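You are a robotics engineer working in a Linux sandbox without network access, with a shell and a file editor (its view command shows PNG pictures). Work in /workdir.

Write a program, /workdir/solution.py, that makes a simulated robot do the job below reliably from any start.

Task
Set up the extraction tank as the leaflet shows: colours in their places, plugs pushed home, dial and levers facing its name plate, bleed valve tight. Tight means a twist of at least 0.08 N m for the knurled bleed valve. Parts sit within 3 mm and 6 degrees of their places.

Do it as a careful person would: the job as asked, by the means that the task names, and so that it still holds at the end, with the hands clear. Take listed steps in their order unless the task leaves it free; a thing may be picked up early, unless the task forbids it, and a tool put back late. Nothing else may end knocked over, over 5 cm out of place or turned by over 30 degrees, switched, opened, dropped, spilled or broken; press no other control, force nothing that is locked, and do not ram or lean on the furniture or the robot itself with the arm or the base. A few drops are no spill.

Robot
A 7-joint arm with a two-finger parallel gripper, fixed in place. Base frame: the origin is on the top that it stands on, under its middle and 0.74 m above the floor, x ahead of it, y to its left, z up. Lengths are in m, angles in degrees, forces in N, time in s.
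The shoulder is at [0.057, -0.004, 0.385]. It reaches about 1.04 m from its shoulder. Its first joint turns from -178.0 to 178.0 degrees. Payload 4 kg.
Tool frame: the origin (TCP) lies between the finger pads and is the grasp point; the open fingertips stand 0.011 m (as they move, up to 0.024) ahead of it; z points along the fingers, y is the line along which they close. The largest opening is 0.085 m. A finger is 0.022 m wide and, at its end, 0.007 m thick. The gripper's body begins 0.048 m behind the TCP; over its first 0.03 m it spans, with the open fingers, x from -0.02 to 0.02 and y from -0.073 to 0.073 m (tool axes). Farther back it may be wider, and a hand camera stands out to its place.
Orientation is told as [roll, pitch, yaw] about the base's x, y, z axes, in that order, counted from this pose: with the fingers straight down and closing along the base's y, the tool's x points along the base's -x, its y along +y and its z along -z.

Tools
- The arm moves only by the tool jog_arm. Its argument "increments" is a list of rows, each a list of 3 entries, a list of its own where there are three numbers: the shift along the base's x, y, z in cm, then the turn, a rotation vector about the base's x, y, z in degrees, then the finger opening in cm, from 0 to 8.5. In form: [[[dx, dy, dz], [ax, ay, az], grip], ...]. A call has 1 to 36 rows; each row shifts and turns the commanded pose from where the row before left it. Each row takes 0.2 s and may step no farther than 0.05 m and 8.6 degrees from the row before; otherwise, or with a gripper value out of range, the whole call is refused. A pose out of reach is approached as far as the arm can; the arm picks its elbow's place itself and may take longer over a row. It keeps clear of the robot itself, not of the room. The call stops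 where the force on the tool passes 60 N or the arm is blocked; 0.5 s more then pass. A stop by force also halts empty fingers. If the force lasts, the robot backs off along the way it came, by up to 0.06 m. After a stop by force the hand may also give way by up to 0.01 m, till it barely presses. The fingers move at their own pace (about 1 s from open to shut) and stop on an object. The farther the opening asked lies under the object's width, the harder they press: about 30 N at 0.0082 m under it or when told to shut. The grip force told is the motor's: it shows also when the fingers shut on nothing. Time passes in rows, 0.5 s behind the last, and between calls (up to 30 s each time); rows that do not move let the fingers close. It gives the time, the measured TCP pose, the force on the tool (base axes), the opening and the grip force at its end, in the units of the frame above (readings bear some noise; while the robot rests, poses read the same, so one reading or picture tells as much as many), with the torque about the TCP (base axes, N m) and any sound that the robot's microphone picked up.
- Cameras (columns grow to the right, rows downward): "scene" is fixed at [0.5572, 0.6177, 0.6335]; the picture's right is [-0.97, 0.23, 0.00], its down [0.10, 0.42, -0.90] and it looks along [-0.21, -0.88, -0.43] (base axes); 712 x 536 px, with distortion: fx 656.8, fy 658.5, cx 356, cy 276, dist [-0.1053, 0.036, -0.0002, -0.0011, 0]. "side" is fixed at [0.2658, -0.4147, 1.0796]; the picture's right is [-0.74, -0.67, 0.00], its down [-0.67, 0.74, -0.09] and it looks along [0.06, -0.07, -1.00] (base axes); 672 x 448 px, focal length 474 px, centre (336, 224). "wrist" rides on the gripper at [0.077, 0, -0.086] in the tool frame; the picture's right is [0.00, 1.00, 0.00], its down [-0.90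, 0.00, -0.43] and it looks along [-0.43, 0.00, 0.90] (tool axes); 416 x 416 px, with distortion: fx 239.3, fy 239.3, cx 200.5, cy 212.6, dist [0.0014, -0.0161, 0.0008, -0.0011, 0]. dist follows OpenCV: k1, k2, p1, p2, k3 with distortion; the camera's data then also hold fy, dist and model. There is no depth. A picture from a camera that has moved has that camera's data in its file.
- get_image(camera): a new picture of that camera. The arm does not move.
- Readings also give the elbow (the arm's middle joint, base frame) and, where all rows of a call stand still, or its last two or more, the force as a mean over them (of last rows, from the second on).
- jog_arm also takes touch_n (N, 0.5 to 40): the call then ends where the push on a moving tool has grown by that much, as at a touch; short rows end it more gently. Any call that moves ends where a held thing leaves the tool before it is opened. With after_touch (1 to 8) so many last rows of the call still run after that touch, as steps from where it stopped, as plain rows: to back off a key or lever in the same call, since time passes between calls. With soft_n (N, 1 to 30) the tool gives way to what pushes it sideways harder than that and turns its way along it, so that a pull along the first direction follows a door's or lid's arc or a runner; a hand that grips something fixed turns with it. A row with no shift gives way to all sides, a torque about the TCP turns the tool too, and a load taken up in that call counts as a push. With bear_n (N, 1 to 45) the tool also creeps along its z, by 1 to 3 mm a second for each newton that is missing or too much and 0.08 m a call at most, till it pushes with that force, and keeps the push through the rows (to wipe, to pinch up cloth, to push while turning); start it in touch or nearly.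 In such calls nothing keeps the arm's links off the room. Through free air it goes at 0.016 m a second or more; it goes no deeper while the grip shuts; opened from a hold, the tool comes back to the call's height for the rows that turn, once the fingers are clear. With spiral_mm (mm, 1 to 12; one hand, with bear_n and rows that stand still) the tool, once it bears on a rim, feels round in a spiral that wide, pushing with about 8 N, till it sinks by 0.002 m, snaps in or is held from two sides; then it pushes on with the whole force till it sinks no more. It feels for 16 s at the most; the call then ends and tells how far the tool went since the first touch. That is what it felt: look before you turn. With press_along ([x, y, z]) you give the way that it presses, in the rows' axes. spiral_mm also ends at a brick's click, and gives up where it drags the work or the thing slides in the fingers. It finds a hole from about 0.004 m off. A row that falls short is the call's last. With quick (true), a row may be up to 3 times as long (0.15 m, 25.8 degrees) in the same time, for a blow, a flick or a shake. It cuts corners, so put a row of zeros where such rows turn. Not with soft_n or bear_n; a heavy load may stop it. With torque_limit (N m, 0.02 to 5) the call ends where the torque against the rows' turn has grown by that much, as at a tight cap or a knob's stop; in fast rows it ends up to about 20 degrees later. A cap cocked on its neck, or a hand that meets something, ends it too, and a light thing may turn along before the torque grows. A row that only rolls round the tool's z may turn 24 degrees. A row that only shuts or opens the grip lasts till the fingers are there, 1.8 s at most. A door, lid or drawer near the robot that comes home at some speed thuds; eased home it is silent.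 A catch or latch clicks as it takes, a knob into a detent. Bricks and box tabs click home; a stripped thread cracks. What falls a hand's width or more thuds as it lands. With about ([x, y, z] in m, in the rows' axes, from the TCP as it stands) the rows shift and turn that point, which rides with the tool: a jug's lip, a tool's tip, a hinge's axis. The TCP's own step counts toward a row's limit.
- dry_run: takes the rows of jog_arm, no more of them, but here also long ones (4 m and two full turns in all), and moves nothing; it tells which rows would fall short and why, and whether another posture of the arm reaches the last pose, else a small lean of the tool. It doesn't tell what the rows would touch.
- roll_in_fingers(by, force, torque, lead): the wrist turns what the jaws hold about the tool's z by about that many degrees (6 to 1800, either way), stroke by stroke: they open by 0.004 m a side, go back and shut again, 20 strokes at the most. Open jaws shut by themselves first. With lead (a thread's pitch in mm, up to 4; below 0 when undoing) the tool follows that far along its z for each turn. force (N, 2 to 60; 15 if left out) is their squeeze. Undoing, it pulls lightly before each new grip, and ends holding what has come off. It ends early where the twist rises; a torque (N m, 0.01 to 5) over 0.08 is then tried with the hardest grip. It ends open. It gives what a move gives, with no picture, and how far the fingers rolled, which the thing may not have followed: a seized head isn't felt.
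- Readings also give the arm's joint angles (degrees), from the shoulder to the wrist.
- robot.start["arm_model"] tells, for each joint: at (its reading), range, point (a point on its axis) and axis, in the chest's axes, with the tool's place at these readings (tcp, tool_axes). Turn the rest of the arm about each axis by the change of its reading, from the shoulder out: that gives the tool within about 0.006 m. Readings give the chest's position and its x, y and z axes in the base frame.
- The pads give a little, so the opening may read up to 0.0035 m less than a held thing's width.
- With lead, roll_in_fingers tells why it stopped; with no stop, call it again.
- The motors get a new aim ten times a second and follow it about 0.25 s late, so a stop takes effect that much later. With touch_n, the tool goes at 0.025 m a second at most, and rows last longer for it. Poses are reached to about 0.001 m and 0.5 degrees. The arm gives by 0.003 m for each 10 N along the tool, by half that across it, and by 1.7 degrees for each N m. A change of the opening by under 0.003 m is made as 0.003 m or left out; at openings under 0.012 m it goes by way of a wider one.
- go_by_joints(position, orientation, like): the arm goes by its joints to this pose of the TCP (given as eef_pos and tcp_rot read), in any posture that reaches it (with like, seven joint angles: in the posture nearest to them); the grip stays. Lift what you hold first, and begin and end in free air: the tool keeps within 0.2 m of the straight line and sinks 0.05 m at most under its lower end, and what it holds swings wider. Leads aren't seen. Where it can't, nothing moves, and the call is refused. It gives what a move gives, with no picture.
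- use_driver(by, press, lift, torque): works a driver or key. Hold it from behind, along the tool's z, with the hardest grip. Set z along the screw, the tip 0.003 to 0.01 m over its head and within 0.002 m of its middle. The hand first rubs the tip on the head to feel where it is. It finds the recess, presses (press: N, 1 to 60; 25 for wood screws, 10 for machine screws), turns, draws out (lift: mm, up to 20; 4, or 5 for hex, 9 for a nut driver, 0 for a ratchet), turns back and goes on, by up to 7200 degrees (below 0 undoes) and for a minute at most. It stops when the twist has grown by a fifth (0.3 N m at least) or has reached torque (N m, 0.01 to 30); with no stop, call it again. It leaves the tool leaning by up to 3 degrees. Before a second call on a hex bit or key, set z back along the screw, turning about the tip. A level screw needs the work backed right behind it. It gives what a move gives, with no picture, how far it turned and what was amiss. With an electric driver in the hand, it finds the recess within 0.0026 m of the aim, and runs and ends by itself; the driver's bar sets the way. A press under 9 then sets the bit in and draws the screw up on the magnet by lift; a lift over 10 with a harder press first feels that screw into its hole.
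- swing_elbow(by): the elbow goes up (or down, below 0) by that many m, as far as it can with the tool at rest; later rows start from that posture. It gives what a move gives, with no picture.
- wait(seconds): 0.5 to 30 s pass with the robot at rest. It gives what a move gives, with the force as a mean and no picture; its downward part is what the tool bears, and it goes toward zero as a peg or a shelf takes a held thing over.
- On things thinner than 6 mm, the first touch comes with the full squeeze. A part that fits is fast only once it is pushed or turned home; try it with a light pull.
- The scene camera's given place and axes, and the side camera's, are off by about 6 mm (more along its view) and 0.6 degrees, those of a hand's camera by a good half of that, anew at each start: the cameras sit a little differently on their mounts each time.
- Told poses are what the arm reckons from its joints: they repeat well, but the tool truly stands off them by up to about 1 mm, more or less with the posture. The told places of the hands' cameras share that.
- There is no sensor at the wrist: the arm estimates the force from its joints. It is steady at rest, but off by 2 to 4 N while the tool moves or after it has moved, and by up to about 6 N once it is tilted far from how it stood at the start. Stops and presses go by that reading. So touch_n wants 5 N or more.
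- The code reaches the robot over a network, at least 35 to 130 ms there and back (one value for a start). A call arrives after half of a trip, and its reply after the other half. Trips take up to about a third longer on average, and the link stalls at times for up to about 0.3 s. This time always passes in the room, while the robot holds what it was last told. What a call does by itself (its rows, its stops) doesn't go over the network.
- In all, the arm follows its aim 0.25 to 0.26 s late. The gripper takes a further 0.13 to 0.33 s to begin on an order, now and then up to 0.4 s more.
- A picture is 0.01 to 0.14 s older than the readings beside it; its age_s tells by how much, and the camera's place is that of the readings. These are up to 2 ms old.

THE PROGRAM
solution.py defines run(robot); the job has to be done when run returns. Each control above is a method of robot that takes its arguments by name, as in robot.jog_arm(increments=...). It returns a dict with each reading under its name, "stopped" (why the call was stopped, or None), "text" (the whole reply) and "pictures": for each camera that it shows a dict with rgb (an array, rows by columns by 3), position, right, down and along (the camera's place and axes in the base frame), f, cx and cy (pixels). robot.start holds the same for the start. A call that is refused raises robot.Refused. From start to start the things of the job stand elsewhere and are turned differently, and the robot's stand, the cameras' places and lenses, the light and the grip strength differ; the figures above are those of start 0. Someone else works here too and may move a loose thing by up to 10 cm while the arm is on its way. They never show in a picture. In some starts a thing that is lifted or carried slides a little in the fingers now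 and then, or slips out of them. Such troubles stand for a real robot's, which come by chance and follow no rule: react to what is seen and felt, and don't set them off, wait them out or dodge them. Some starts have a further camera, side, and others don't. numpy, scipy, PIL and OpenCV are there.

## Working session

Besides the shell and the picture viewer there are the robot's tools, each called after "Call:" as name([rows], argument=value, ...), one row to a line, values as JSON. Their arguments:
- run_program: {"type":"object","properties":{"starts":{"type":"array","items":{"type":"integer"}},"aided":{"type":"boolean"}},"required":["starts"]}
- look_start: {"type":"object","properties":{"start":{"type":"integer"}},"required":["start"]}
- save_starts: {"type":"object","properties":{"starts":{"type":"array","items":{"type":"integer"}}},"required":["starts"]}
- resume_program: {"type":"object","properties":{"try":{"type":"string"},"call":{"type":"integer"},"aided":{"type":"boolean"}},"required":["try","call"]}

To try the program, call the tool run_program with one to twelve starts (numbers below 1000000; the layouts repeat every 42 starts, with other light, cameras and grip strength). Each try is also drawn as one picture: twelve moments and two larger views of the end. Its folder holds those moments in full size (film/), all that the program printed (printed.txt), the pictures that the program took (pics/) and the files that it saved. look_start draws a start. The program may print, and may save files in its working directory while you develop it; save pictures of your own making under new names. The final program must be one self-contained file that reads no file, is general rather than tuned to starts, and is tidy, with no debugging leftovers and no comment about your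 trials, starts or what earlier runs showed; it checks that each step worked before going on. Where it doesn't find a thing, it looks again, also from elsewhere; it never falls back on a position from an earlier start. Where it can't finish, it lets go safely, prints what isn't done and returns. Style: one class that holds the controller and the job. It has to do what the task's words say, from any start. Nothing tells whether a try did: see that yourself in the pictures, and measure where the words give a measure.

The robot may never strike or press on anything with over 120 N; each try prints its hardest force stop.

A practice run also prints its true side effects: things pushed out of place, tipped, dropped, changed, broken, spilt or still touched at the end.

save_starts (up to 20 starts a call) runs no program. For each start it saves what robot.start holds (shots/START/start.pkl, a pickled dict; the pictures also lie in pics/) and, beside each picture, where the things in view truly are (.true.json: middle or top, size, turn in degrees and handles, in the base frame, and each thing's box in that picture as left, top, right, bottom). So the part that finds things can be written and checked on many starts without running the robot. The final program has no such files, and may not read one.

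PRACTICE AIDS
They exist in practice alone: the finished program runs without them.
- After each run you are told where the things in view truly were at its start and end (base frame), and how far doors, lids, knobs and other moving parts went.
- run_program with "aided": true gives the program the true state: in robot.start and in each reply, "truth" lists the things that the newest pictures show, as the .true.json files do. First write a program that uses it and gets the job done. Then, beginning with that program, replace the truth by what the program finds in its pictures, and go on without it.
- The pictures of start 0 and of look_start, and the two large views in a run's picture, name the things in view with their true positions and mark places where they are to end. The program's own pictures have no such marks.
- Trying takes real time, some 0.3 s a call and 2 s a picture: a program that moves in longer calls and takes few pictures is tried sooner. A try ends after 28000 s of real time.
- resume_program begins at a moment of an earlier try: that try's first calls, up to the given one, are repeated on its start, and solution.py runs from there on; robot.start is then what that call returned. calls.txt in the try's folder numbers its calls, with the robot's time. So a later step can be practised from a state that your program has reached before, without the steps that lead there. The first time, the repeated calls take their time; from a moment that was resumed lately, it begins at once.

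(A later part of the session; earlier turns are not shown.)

```bash
cd /workdir; ls; wc -l src/*.py; cat dev/mk.sh; cat dev/spy.py
```

```text
dev
pics
runs
shots
solution.py
src
src_013
src_014
src_016
src_026
src_028
start0
viz
   106 src/a_geom.py
   187 src/a_shape.py
    54 src/b_cam.py
   160 src/b_fit.py
   274 src/b_search.py
   148 src/c_kin.py
   137 src/c_parts.py
   231 src/c_plan.py
   180 src/d_motion.py
   301 src/e_see.py
   433 src/f_job.py
  2211 total
#!/bin/bash
cd /workdir; cat src/*.py dev/spy.py $@ > solution.py; python -c "import ast;ast.parse(open('solution.py').read())" && python -m pyflakes solution.py 2>/dev/null | grep -v "imported\|redefinition"; true


import pickle,time,traceback,os
np.set_printoptions(precision=1,suppress=True,linewidth=200)
import re
def brief(t):
    t=re.sub(r'; the commanded pose (is now the measured one|now lies on the row.s line, as far along as the tool got)','',t)
    for a,b in (('the force on the tool changed by as much as was asked','TOUCH'),('it sank and bears again, or is held from two sides','SANK'),('the tool went since the first touch','went'),('stopped in row','stop'),('mean force','mF')): t=t.replace(a,b)
    return t[:300]
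class Spy:
    def __init__(s,r,n=0): s.r=r; s.start=r.start; s.Refused=r.Refused; s.n=n; s.log=open('log.txt','w'); s.last=r.start; s.truth=[]; s.job=None; os.makedirs('v',exist_ok=True)
    def say(s,*a): print(*a,file=s.log,flush=True)
    def __getattr__(s,n):
        def f(**kw):
            try: r=getattr(s.r,n)(**kw)
            except s.Refused as e: s.say('REFUSED',n,np.round(s.last['joint angles']),np.round(kw.get('like',0))); raise
            s.n+=1
            if r.get('truth'): s.truth=r['truth']
            if 'eef_pos' in r:
                s.last=r
                if n=='go_by_joints' and np.linalg.norm(np.subtract(kw['position'],r['eef_pos']))>0.005: s.say('  OFF',s.n,np.subtract(r['eef_pos'],kw['position'])*1000,np.array(kw['like']),np.array(r['joint angles']),brief(r['text'].split('\n')[0]))
                if n!='go_by_joints' or r['stopped']:
                    o=' '.join('%s=%s'%(k[:5],v) for k,v in kw.items() if k not in('increments','press_along','position','orientation','like'))
                    d=np.sum([q[0] for q in kw['increments']],0)*10 if 'increments' in kw else ''
                    extra=[l for l in r['text'].split('\n') if not l.startswith(('clock','eef_pos','tcp_rot','wrist_','width','grip_f','joint','elbow','chest','truth'))]
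                    s.say('    %d %.0fs'%(s.n,r['clock']),n[:4],d,o or '','p',np.array(r['eef_pos'])*1000,'F',np.array(r['wrist_force']),'M',np.array(r['wrist_torque'])*100,'w%.1f g%.0f'%(r['width']*1000,r['grip_force']),brief(' '.join(extra)))
            if n=='roll_in_fingers': s.say('    ROLL',{k:v for k,v in r.items() if k not in ('pictures','text','truth','joint angles','elbow','chest position','chest axes')})
            if n=='get_image':
                pickle.dump(dict(pic=r['pictures'][kw['camera']],truth=r.get('truth'),state=snapshot(s.job,True)),open('v/%04d.pkl'%s.n,'wb'))
            return r
        return f
def snapshot(j,light=False):
    return dict(things={n:(t.T,t.in_hand,t.merit) for n,t in j.things.items()},mount=j.mount,camera_offsets=list(j.camera_offsets),cast=j.cast,top=None if light else j.top,assembly=[t.name for t in j.assembly],held=j.held and j.held.name,opening=j.opening,aim=j.aim,tool=j.tool,width=j.width,joints=j.joints,arm=j.arm,fast=[n for n,t in j.things.items() if t.fast],extra={},grip=j.held and (j.held.imprint and dict(points=j.held.imprint.points,tangents=j.held.imprint.tangents),j.held.hung))
def restore(j,d):
    j.things={n:make_thing({**BODIES,'stand':STAND,'wall':WALL,'unseen':UNSEEN}[n],T,n) for n,(T,h,m) in d['things'].items()}
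    for n,(T,h,m) in d['things'].items(): j.things[n].in_hand=h; j.things[n].merit=m
    for n in d.get('fast',()): j.things[n].fast=True
    j.assembly=[j.things[n] for n in d['assembly']]; j.held=d['held'] and j.things[d['held']]
    for k in ('mount','camera_offsets','cast','top','opening','aim'): setattr(j,k,d[k])
    if d.get('grip') and d['grip'][0]: j.held.imprint=SimpleNamespace(**{**vars(j.held.body),**d['grip'][0],'boxes':[],'rods':[]}); j.held.hung=d['grip'][1]
TRUE={'board':'cartridge board','tank':'extraction tank','lid':'teal tank lid','rack':'white tube rack','gauge':'vacuum gauge','valve':'knurled bleed valve'}
def true_error(spy,t):
    w=t.name.split(); key=TRUE.get(t.name) or ('white stopcock' if w[0]=='stopcock' else w[0]+(' collection tube' if w[-1]=='tube' else ' sorbent cartridge'))
    c=[q for q in spy.truth if q['name']==key]
    if not c: return ''
    mid=spot(t.T,(t.body.corners.min(0)+t.body.corners.max(0))/2); q=min(c,key=lambda q:np.linalg.norm(mid-q['centre']))
    return 'err %s tilt %.0f/%s yaw %.1f/%s'%((mid-q['centre'])*1000,between(t.T[:3,2],EZ),q['tilt'],heading(t.T[:3,0]),q['yaw'])
def traced(name,before=None,after=None):
    f=getattr(TankJob,name)
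    def g(j,*a,**k):
        if before: before(j,*a,**k)
        r=f(j,*a,**k)
        if after: after(j,r,*a,**k)
        return r
    setattr(TankJob,name,g)
def snap(j,tag):
    j.robot.say('SNAP',j.robot.n,tag,'cpu %.0f'%time.process_time()); pickle.dump(snapshot(j),open('v/s%04d.pkl'%j.robot.n,'wb'))
def describe(j,m,t,*a):
    if m is None: return j.robot.say(' choose none')
    t=m.thing; a=t.T@m.grip; b=goals_of(m.site)[m.goal]@m.grip
    j.robot.say(' choose',t.name,'flat'*m.hold.flat,'->',m.site.base.name if m.site.base else 'ground','cost %.1f w%.1f pick%.0f place%.0f cam%s'%(m.cost,m.hold.width/MM,between(a[:3,2],-EZ),between(b[:3,2],-EZ),'+' if b[2,0]>0 else '-'),'tip',spot(m.grip,[0,0,finger_reach(m.hold.width)])/MM)
traced('search',after=lambda j,r,n,v,*a,**k:j.robot.say('  search',j.robot.n,n,len(v),r,'%.2f'%j.things[n].merit if r else '',true_error(j.robot,j.things[n]) if r else ''))
traced('confirm',after=lambda j,r,t,v:j.robot.say('  confirm',j.robot.n,t.name,len(v),r,'%.2f'%t.merit,true_error(j.robot,t)))
traced('calibrate_on_board',after=lambda j,r,v:j.robot.say('  mount',(inverse(CAMERA)@j.mount)[:3,3]/MM,rotvec((inverse(CAMERA)@j.mount)[:3,:3]).round(2).tolist(),len(r),true_error(j.robot,j.things['board'])))
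traced('look_at',after=lambda j,r,*a,**k:r or j.robot.say('  LOOK FAILED',a[:2]))
traced('travel',after=lambda j,r,*a,**k:r or j.robot.say('  TRAVEL FAILED'))
traced('look_closely',before=lambda j,t:snap(j,'locate '+t.name))
traced('hunt',before=lambda j,n:j.robot.say(' HUNT',n))
traced('choose',after=describe)
traced('way_down',after=lambda j,m:(j.robot.say(' WAYDOWN'),describe(j,m,None)))
traced('grasp',after=lambda j,r,*a:j.robot.say(' take',r))
traced('shove',before=lambda j,t:snap(j,'shove'),after=lambda j,r,*a:j.robot.say(' shove',r))
traced('sits_at',after=lambda j,r,t,s:j.robot.say(' sits_at',t.name,r,'%.2f'%t.merit,true_error(j.robot,t),'yaw off %.1f'%wrap(heading(t.T[:3,0])-heading(goals_of(s)[0,:3,0]))))
traced('lower',before=lambda j,m:(snap(j,'lower'),j.robot.say('  goal',j.tool_for(m)[:3,3]/MM),pickle.dump((m.grip,m.hold,m.goal,m.site.frames,(m.site.depth,m.site.sinks),m.site.push,m.site.screwed,m.site.base and m.site.base.name),open('v/m%04d.pkl'%j.robot.n,'wb'))))
traced('touch_down',after=lambda j,r,*a:j.robot.say('  peck %.1f'%(r/MM)))
traced('drag',before=lambda j,t,c:j.robot.say(' DRAG',t.name,rotvec(c[:3,:3]),(spot(c,t.T[:3,3])-t.T[:3,3])/MM))
traced('memorise_load',after=lambda j,r:j.robot.say('  grip',j.robot.n,len(j.held.imprint.points),true_error(j.robot,j.held)))
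traced('install',before=lambda j,n,s:snap(j,'install '+n))
traced('look_over',after=lambda j,r:(snap(j,'over'),j.robot.say('FINAL',final_errors(j))))
def final_errors(j):
    T={}
    for cam in ('scene',):
        for q in j.robot.truth+(j.robot.r.get_image(camera=cam).get('truth') or []): T[q['name'],tuple(np.round(q['centre'],2))]=q
    T=list(T.values()); tk=[q for q in T if q['name']=='extraction tank']
    if not tk: return ''
    out=[]; tk=tk[0]; F=frame(turn(EZ,tk['yaw']),[*tk['centre'][:2],0]); F=F@frame(turn(EZ,180*(F[:3,0]@j.things['tank'].T[:3,0]<0))); L=F@frame(p=[0,0,.065])
    for n,s in j.sites().items():
        t=j.things[n]; w=n.split(); key=TRUE.get(n) or ('white stopcock' if w[0]=='stopcock' else w[0]+(' collection tube' if w[-1]=='tube' else ' sorbent cartridge'))
        G={'tank':F,'rack':F@frame(p=[0,0,.01]),'lid':L}[s.base.name]@s.frames[0]; mid=spot(G,(t.body.corners.min(0)+t.body.corners.max(0))/2); c=[q for q in T if q['name']==key]
        if not c: continue
        q=min(c,key=lambda q:np.linalg.norm(mid-q['centre'])); a=0 if t.body.round else wrap(q['yaw']-heading(F[:3,0])); a=(a+90)%180-90 if n=='rack' else a
        out.append('%s %.1f/%d'%(w[0][0]+w[-1][:2],np.linalg.norm(mid-q['centre'])/MM,round(a))+('t%d'%q['tilt'] if q['tilt']>1 else ''))
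    return ' '.join(out)
traced('put',after=lambda j,r,*a,**k:j.robot.say(' put',r))
def b5(j,t,v): j._t=t.T
traced('touch_up',before=b5,after=lambda j,r,t,v:j.robot.say('  touch_up',t.name,(t.T-j._t)[:2,3]/MM,'sup %.2f'%support(t,v,j.besides(t)),true_error(j.robot,t)))
def b4(j): j._h=j.held.in_hand
traced('check_load',before=b4,after=lambda j,r:j.robot.say('  load',j.robot.n,'%.2f'%j.held.merit,'slid',(spot(j.held.in_hand,j.held.body.middle)-spot(j._h,j.held.body.middle))/MM,rotvec(j.held.in_hand[:3,:3]@j._h[:3,:3].T),true_error(j.robot,j.held)))
def resumed(robot,run,call):
    spy=Spy(robot,call); arm=pickle.load(open('/workdir/runs/%s/v/s%04d.pkl'%(run,call),'rb'))
    robot.start.setdefault('arm_model',None)
    j=TankJob.__new__(TankJob); j.robot=spy; spy.job=j; j.arm=arm['arm']; j.chance=np.random.default_rng(0); restore(j,arm); j.dead_ends=[]; j.set_aside=[]; j.laid=False; j.touches=0; j.force=0; j.close_views=[]; j.tool,j.width,j.joints=arm['tool'],arm['width'],arm['joints']
    m=None; p='/workdir/runs/%s/v/m%04d.pkl'%(run,call)
    if os.path.exists(p):
        g,w,goal,fr,depth,push,screwed,base=pickle.load(open(p,'rb')); j.held.hold=w; m=SimpleNamespace(grip=g,hold=w,goal=goal,site=make_site(base and j.things[base],fr,*depth,0,push,screwed))
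    return j,m
def guarded(j,f):
    try: f()
    except Exception: j.robot.say(traceback.format_exc()); print(traceback.format_exc().strip().split('\n')[-1][-100:])
    snap(j,'end')
def run(robot):
    spy=Spy(robot); j=spy.job=TankJob(spy); guarded(j,j.work)
```

```bash
cd /workdir; cat src/f_job.py
```

```text
    # ------------------------------------------------------------ choosing moves

    def ground_for(self, thing):
        """Bare places on the table, in easy reach, where a thing may lie as it does; a raised lever is laid down."""
        axis, body = thing.T[:3, 2], thing.body
        rest = from_rotvec(swing(axis, axis * [1, 1, 0] if body.small else EZ)) @ thing.T[:3, :3]
        if body is STOPCOCK and -0.96 < rest[2, 1] < -0.2:
            rest = axes(rest[:, 2], np.cross(unit(rest[:, 1] * [1, 1, 0]) + 0.33 * EZ, rest[:, 2]))
        if thing is self.held and body.small:
            rests = turn(EY, np.arange(-45, 46, 5)) @ DOWN @ thing.in_hand[:3, :3]
            rest = rests[np.abs(rests[:, 2, 2]).argmin()]
        points = (body.points[::max(1, len(body.points) // 80)] - body.middle) @ rest.T
        steps = np.arange(-0.7, 0.71, 0.02)
        places = field(steps, steps, 0.5 * MM + (-points[:, 2].min() if body.small else body.middle[2]))
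        places = places[(np.abs(np.linalg.norm(places, axis=1) - 0.53) < 0.15) & (bare_round(self.top, places) > 0.04)]
        poses = frame(turn(EZ, np.arange(0, 360, 20)), places[:, None]).reshape(-1, 4, 4)
        spare = bare_round(self.top, carry(poses, points)).min(1)
        poses, spare = poses[spare > 0.01], spare[spare > 0.01]
        spare = np.minimum(spare, clearance(placed(np.c_[points, 0 * points[:, 0]], poses), self.besides(thing), False))
        costs = 30 * np.linalg.norm(poses[:, :3, 3] - middle_of(thing), axis=1) + 500 * np.maximum(0.03 - spare, 0)
        best = spread_out(np.c_[poses[:, :2, 3], 0.1 * poses[:, :2, 0]], -costs - 999 * (spare < 0.01), 0.03, 80)
        poses, costs = poses[best] @ frame(rest, -rest @ body.middle), costs[best]
        for k, T in enumerate(poses):
            length = T[:3, 2 if body.small else 0]
            picks = frame(axes(-EZ - length * body.small, np.array([length, -length])), spot(T, body.middle) + 0.01 * EZ)
            room = clearance(placed(hand_balls(0.05), picks), self.besides(thing), False)
            costs[k] += min(min(2 * self.strain(pick) + 1000 * max(0.02 - r, 0), 30) for pick, r in zip(picks, room))
        return make_site(None, poses, costs=costs - costs.min()) if len(poses) else None

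    def berths_for(self, thing):
        """The board's free holes in which a small thing can stand, away from where it is."""
        board, depth = self.things["board"], (thing.body.berth_depth - 4) * MM
        taken = [other.T[:3, 3] for other in self.loose() if stands(other)]
        holes = [h for radius in thing.body.berths for h in holes_for(board, radius * MM)
                 if all(np.linalg.norm((place - spot(board.T, h[:3, 3]))[:2]) > 0.008 for place in taken)]
        return make_site(board, shifted(all_round(holes, 20), 4 * MM * EZ), depth, depth - 1.5 * MM) if holes else None

    def neighbours(self, thing):
        """The loose small things close by a thing, the nearest first."""
        return sorted((t for t in self.loose() if t is not thing and apart(t, thing) < 0.03), key=lambda t: apart(t, thing))

    def choose(self, thing, site, fresh):
        """The next move: a thing to its site, to a hole of the board or to a better place, or a neighbour out of its way."""
        upright = thing.body.small and stands(thing) and not self.held
        berths = self.berths_for(thing) if thing.body.small and not (upright and site) else None
        ground = self.ground_for(thing) if self.held or fresh and not upright else None
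        easy, hard = ((site, 30), (berths, 42), (ground, 45)), ((site, 60), (berths, 80), (ground, 80), (site, 90))

        def first(options, others):
            moves = (place and best_move(self.arm, thing, place, others, worst, self.strain) for place, worst in options)
            return next(filter(None, moves), None)

        others = self.besides(thing)
        move = first(easy, others)
        if move or self.held or not site:
            return move or first(hard, others)
        near = [t for t in self.neighbours(thing) if t.name not in self.set_aside]
        for options in (easy, hard):
            move = options is hard and first(hard, others)
            if move:
                return move
            for group in [[t] for t in near] + [near] * (len(near) > 1):
                if first(options, [other for other in others if not any(other is t for t in group)]):
                    move = next(filter(None, (self.choose(t, None, True) for t in group)), None)
                    if move:
                        return move
        return None

    def way_down(self):
        """The move that lays the held thing on the table, or else stands it in the board."""
        thing, ground = self.held, self.ground_for(self.held)
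        return ground and best_move(self.arm, thing, ground, self.besides(thing), 90, self.strain) or self.choose(
            thing, None, False)

    # ------------------------------------------------------------ taking and placing

    def come_over(self, T, up=EZ):
        """Takes the open hand to a little above a pose; tells whether it got there."""
        aboves = shifted(T, np.array([0.05, 0.065, 0.08, 0.1, 0.12])[:, None] * up)
        clear = hand_room(aboves, WIDE, self.obstacles()) > 0.012
        if clear.any() and self.travel(aboves[clear][0]):
            return True
        self.dead_ends.append(T)
        return False

    def shove(self, thing):
        """Pushes a thing that no grip reaches to where one may; tells whether there was a way."""
        if thing.body.small:
            shove = not stands(thing) and best_rake(self.arm, thing, self.besides(thing), self.strain, self.top)
        else:
            shove = best_shove(self.arm, thing, self.besides(thing), self.strain)
        if shove and self.come_over(shove[1]) and self.touch_up(thing, [self.shoot()]):
            opening, start, stroke = shove
            self.set_opening(opening)
            self.line(shifted(start, 0.015 * EZ))
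            self.line(start, 2.5 * MM, touch_n=10)
            if gap(self.tool, start)[0] < 3 * MM:
                self.line(shifted(self.tool, stroke), 4 * MM, touch_n=20)
                self.line(shifted(self.aim, -0.1 * stroke))
            else:
                self.dead_ends.append(start)
            self.line(shifted(self.aim, 0.05 * EZ))
            self.set_opening(WIDE)
            self.hunt(thing.name)
        return bool(shove)

    def grasp(self, move):
        """Shuts the fingers on a thing, and tells whether they have it."""
        thing, hold = move.thing, move.hold
        up = thing.T[:3, 2] if stands(thing) else EZ
        planned = thing.T @ move.grip
        if not self.come_over(planned, up):
            return False
        view = self.shoot()
        there = self.confirm(thing, self.close_views + [view]) and merit(thing, [view], self.besides(thing)) > 0.45
        pick = thing.T @ move.grip
        if not there or np.any(np.greater(gap(planned, pick), (4 * MM if thing.body.small else 6 * MM, 9))):
            return False
        if hold.flat:
            pick = frame(axes(pick[:3, 2], np.cross(pick[:3, 1] * [1, 1, 0], pick[:3, 2])), pick[:3, 3] - 3 * MM * EZ)
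        pick = above_table(pick, hold.width)
        self.set_opening(hold.width + 2 * GAP)
        self.line(shifted(pick, 0.015 * up))
        self.line(shifted(pick, -4 * MM * hold.flat * EZ), 2 * MM, touch_n=8 if hold.flat else 10)
        arrived = gap(self.tool, pick)[0] < 3.5 * MM
        if arrived:
            self.set_opening(hold.width - 0.009)
        if not (arrived and -4 * MM < self.width - hold.width < 2 * MM):
            self.dead_ends.append(pick)
            self.let_go(hold.width, up)
            return False
        self.held, thing.hold = thing, hold
        thing.in_hand = inverse(self.tool) @ thing.T
        thing.in_hand[1] = inverse(move.grip)[1]
        thing.in_hand[:3, :3] = Rotation.from_matrix(thing.in_hand[:3, :3]).as_matrix()
        self.memorise_load()
        return True

    def lift(self):
        """Draws the held thing off its place."""
        up = self.held.T[:3, 2] if stands(self.held) else EZ
        self.line(shifted(self.aim, 0.012 * up), 3 * MM)
        self.line(shifted(self.aim, 0.023 * up))

    def let_go(self, width, up=EZ):
        """Opens the fingers and draws them off."""
        if self.held:
            self.held.in_hand, self.held = None, None
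        self.set_opening(max(width, self.width) + 2 * GAP - MM)
        self.line(shifted(self.aim, 0.01 * up), 5 * MM)
        self.line(shifted(self.aim, 0.04 * up))
        self.set_opening(WIDE)

    def tool_for(self, move):
        """The tool's pose that has the held thing at its goal."""
        return goals_of(move.site)[move.goal] @ inverse(self.held.in_hand)

    def base_in_place(self, move):
        """Carries the load high over the assembly to where its base shows, and tells whether that is still there."""
        self.line(self.aloft(self.aim))
        above = self.aloft(self.tool_for(move))
        if not self.held.body.small:
            above = min((shifted(above, aside * above[:3, 1] + 0.02 * EZ) for aside in (-0.09, 0.09)), key=self.strain)
        return self.travel(above) and self.touch_up(move.site.base, [self.shoot()])

    def put(self, move, wary=False):
        """Takes the held thing to its goal and lets go of it there; tells whether it got there.

        If wary, it turns back where the goal's base doesn't show in its place.
        """
        site = move.site
        if self.is_fitted(site.base) and not self.base_in_place(move) and wary:
            return False
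        if not self.travel(shifted(self.tool_for(move), (site.depth + 0.02) * EZ)):
            self.dead_ends.append(self.tool_for(move))
            return False
        view = self.check_load()
        if site.base and self.held.merit < LOST:
            return False
        if site.base and self.held.body.small and not self.touch_up(site.base, [view]) and wary:
            return False
        if self.lower(move):
            self.let_go(move.hold.width)
            return True
        self.rise_over(self.tool_for(move), site.depth + 0.02)
        self.check_load()
        return False

    def rise_over(self, T, height):
        """Goes straight up, if the tool is less than so high above a pose."""
        rise = T[2, 3] + height - self.aim[2, 3]
        if rise > 3 * MM:
            self.line(shifted(self.aim, rise * EZ), 6 * MM)

    def touch_down(self, T, depth):
        """Comes down to a pose in a hole so deep, making up for the arm's lag; the result is the height of the touch."""
        self.touches += 1
        self.rise_over(T, depth + 0.02)
        self.line(shifted(T, (depth + 0.016) * EZ), 0.01)
        T = shifted(T, (T - self.tool)[:3, 3] * [1, 1, 0])
        self.line(shifted(T, (depth + 0.014) * EZ))
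        self.line(shifted(T, -2 * MM * EZ), 2 * MM, touch_n=8)
        return self.tool[2, 3] - T[2, 3]

    def push_home(self):
        """Pushes the held plug down in stages, keeping the hand on its line; tells whether it snapped in."""
        start = self.tool
        for _ in range(7):
            if self.held.fast or self.force > 33 or gap(start, self.tool)[0] > 0.012:
                break
            self.line(shifted(self.aim, (start - self.tool)[:3, 3] * [1, 1, 0] - 5 * MM * EZ), 2 * MM)
        self.line(self.tool, 6 * MM)
        return self.held.fast

    def find_hole(self, T, site):
        """Touches down at and round a pose till the held thing sinks in, and a plug goes home; tells whether it did."""
        heights, rim, grip, pushed = [], site.depth, self.held.in_hand, False
        for offset in PECKS:
            if len(heights) in (1, 7) or pushed:
                self.rise_over(T, site.depth + 0.02)
                self.check_load()
                if gap(grip, self.held.in_hand)[0] > 1.5 * MM or self.held.merit < LOST:
                    return False
            heights.append(self.touch_down(shifted(T, offset), site.depth))
            inside, deepest = max([rim] + heights * self.held.body.small) - site.sinks, np.argmin(heights)
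            if heights[deepest] < min(inside, heights[-1]):
                heights[deepest] = self.touch_down(shifted(T, PECKS[deepest]), site.depth)
            pushed = self.held.fast or heights[deepest] < inside
            if pushed:
                if not site.push or self.push_home():
                    return True
                rim = heights[deepest]
                heights = [min(height, rim) for height in heights]
        return False

    def lower(self, move):
        """Lowers the held thing into its place by feel, and makes it fast there; tells whether that worked."""
        site, T = move.site, self.tool_for(move)
        if site.base is None:
            if self.touch_down(T, 0) > 3 * MM:
                self.line(shifted(T, -2 * MM * EZ), 2 * MM, touch_n=8)
        elif not self.find_hole(T, site):
            return False
        if site.screwed:
            self.screw_in()
        return True

    def screw_in(self):
        """Turns the held thing down its thread till it is tight."""
        thing = self.held
        thing.in_hand, self.held = None, None
        for _ in range(5):
            self.aim = None
            reply = self.note(self.robot.roll_in_fingers(by=1800, force=15, torque=0.12, lead=1))
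            thing.fast = bool(reply["stopped"]) or reply["fingers rolled"] < 200
            if thing.fast:
                break

    def carry_out(self, move):
        """Makes a move, trying again while the thing is in the hand; the move that was made is the result, if any.

        A thing that keeps missing its hole, or has moved in the fingers, is laid down to be gripped anew.
        """
        thing, self.touches = move.thing, 0
        if not self.grasp(move):
            return None
        self.lift()
        for misses in range(6):
            if self.put(move, wary=not misses):
                return move
            if move.site.base is not None:
                self.locate(move.site.base.name)
            again = move.site.base and misses < 3 and self.touches < 1.5 * len(PECKS) and thing.merit >= LOST
            move = again and self.choose(thing, move.site, False) or self.way_down()
            if move is None:
                break
        raise Stuck(f"can't put the {thing.name} down")

    def drag(self, thing, change):
        """Grips a thing that is in its place and moves it a little without lifting it; tells whether there was a grip."""
        move = best_move(self.arm, thing, make_site(None, thing.T), self.besides(thing), 90, self.strain)
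        if move and self.grasp(move):
            old = thing.T
            self.line(change @ self.aim, 4 * MM)
            self.let_go(move.hold.width)
            self.follow(thing, old)
        return bool(move)

    def draw_nearer(self, site):
        """Slides the assembly by its lid till the hand can stand straight over a site; tells whether that was wanted."""
        tank, over = self.things["tank"], frame(DOWN, goals_of(site)[0, :3, 3] + 0.075 * EZ)
        far, bearing, _ = field(np.arange(0.01, 0.14, 0.005), np.arange(-60, 61, 10), 0).T
        shifts = far[:, None] * (turn(EZ, heading(self.arm.shoulder - over[:3, 3]) + bearing) @ EX)
        others = [other for other in self.obstacles() if not self.is_fitted(other)]
        room = clearance(placed(body_balls(TANK), shifted(tank.T, shifts)), others, False)
        costs = far + 10 * np.maximum(0.01 - room, 0) + 9 * ~in_reach(self.arm, shifted(over, shifts))
        return not in_reach(self.arm, over) and self.drag(self.locate("lid"), frame(p=shifts[costs.argmin()]))

    # ------------------------------------------------------------ the steps

    def sits_at(self, thing, site):
        """Whether the close views show a thing at a site, about as well as anywhere else."""
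        goals, others = goals_of(site), self.besides(thing)
        goal = goals[np.argmax(goals[:, :3, 0] @ thing.T[:3, 0])]
        trial = make_thing(thing.body, goal)
        fit(trial, self.close_views, others, [0.1, 0.1, 0.1, 0.1, 0.1, 3], (2, 2))
        score = merit(trial, self.close_views, others)
        if score > max(thing.merit - 0.12, 0.55):
            thing.T, thing.merit = trial.T, score
            if thing.body is GAUGE:
                read_dial(thing, self.close_views, others)
        turned = max(between(goal[:3, k], thing.T[:3, k]) for k in ([2] if thing.body.round else [0, 2]))
        return thing.merit > 0.55 and np.linalg.norm(spot(goal, thing.body.middle) - middle_of(thing)) < 3 * MM and turned < 5

    def is_home(self, name, site):
        """Looks for a thing, and tells whether it is at its site, and fast there if it has to be."""
        for _ in range(3):
            thing = self.things.get(name)
            seen = thing and self.look_closely(thing)
            if thing and np.linalg.norm(middle_of(thing) - spot(goals_of(site)[0], thing.body.middle)) < 0.03:
                self.touch_up(site.base, self.close_views)
                if self.sits_at(thing, site) or thing.fast:
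                    return thing.fast or not (site.push or site.screwed)
            if seen:
                return False
            self.hunt(name)
        raise Stuck(f"can't make out the {name}")

    def advance(self, thing, site):
        """Does the next thing that brings a part nearer to its site; tells whether there was anything to do."""
        strays = [other.name for other in self.loose() if other.merit < 0.55]
        for name in strays + [thing.name] * bool(strays):
            self.locate(name)
        move = self.choose(thing, site, not self.laid) or self.laid and self.choose(thing, site, True)
        if site.screwed and not (move and move.site is site) and self.draw_nearer(site):
            return True
        if not move:
            return any(map(self.shove, [thing, *self.neighbours(thing)]))
        if move.thing is thing:
            move = self.carry_out(move)
            self.laid = move.site.base is None if move else self.laid
        else:
            name = move.thing.name
            move = self.choose(self.locate(name), None, True)
            if not move or self.carry_out(move):
                self.set_aside.append(name)
                self.locate(name)
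        return True

    def install(self, name, site):
        """Brings a thing to its site, and sees that it is there and faces the right way."""
        self.laid, self.set_aside, turns = False, [], 0
        for _ in range(14):
            try:
                if not self.is_home(name, site):
                    if self.advance(self.things[name], site):
                        continue
                    break
                thing, turns = self.things[name], turns + 1
                askew = wrap(heading(goals_of(site)[0, :3, 0]) - heading(thing.T[:3, 0]))
                if thing.body.round or not site.push or abs(askew) < (3.5 if turns < 3 else 6):
                    return
                if not self.drag(thing, frame(turn(EZ, np.clip(askew, -65, 65)), thing.T[:3, 3]) @ frame(p=-thing.T[:3, 3])):
                    self.faults += [f"the {name} doesn't face the name plate"] * bool(abs(askew) > 6)
                    return
            except Slipped:
                thing = self.held
                self.let_go(thing.hold.width)
                thing.T = shifted(thing.T, -middle_of(thing)[2] * EZ)
                self.hunt(thing.name)
        raise Stuck(f"the {name} isn't in its place")

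    def sites(self):
        """The steps of the leaflet: each part with its site."""
        def at(*place):
            return frame(p=np.array(place) * MM)

        tank, rack, lid = (self.things[name] for name in ("tank", "rack", "lid"))
        return {
            "rack": make_site(tank, all_round(at(0, 0, 10), 180), 0.062, 0.049),
            **{f"{c} tube": make_site(rack, all_round(at(x, 0, 4)), 0.026, 0.013) for c, x in zip(COLOURS, ROW)},
            "lid": make_site(tank, at(0, 0, 65), 0.008, 0.004),
            "gauge": make_site(lid, at(-66, 33, 19.7), 0.0105, 0.004, push=True),
            "valve": make_site(lid, all_round(at(66, 33, 20)), 0.01, 0.0035, screwed=True),
            **{f"stopcock {k + 1}": make_site(lid, at(x, 0, 21), 0.0085, 0.0013, push=True) for k, x in enumerate(ROW)},
            **{f"{c} cartridge": make_site(lid, all_round(at(x, 0, 47.5)), 0.009, 0.0026, push=True) for c, x in zip(COLOURS, ROW)}}

    def assemble(self):
        """Fits the parts in the leaflet's order."""
        tank = self.things["tank"]
        for name, site in self.sites().items():
            self.install(name, site)
            thing = self.things[name]
            self.assembly.append(thing)
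            if thing.body.small:
                thing.T = goals_of(site)[0]
            else:
                yaw = heading(thing.T[:3, 0]) + 180 * (thing.T[:3, 0] @ tank.T[:3, 0] < 0)
                thing.T = frame(turn(EZ, yaw), [*thing.T[:2, 3], goals_of(site)[0, 2, 3]])

    def look_over(self):
        """Pictures the finished work, and sees that the parts on the lid are still there."""
        lid = self.locate("lid")
        views = self.close_views + self.look_at(middle_of(lid), 0.22, (35, 45), side=EZ - lid.T[:3, 1])
        for thing in self.assembly:
            if thing.fast and merit(thing, views, self.besides(thing)) < 0.3:
                raise Stuck(f"the {thing.name} doesn't show in its place")

    def withdraw(self):
        """Sets down what is still held, and takes the hand up and clear."""
        with suppress(Slipped):
            move = self.held and self.way_down()
            if self.held and not (move and self.put(move)):
                self.line(shifted(self.aim, -self.aim[2, 3] * EZ), 5 * MM, touch_n=8)
        if self.held:
            self.let_go(self.width)
        self.line(pulled_in(self.arm, shifted(self.aim, 0.08 * EZ)))

    def work(self):
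        """Does the job, or prints what is left of it."""
        try:
            self.survey()
            self.assemble()
            self.look_over()
            print("The extraction tank is set up.")
        except (Stuck, self.robot.Refused) as trouble:
            left = [name for name in ("rack", "lid", *SMALL_THINGS) if not self.is_fitted(self.things.get(name))]
            print(f"Not done: {trouble}. Not fitted: {', '.join(left) or 'nothing'}.")
        self.withdraw()


def run(robot):
    TankJob(robot).work()
```

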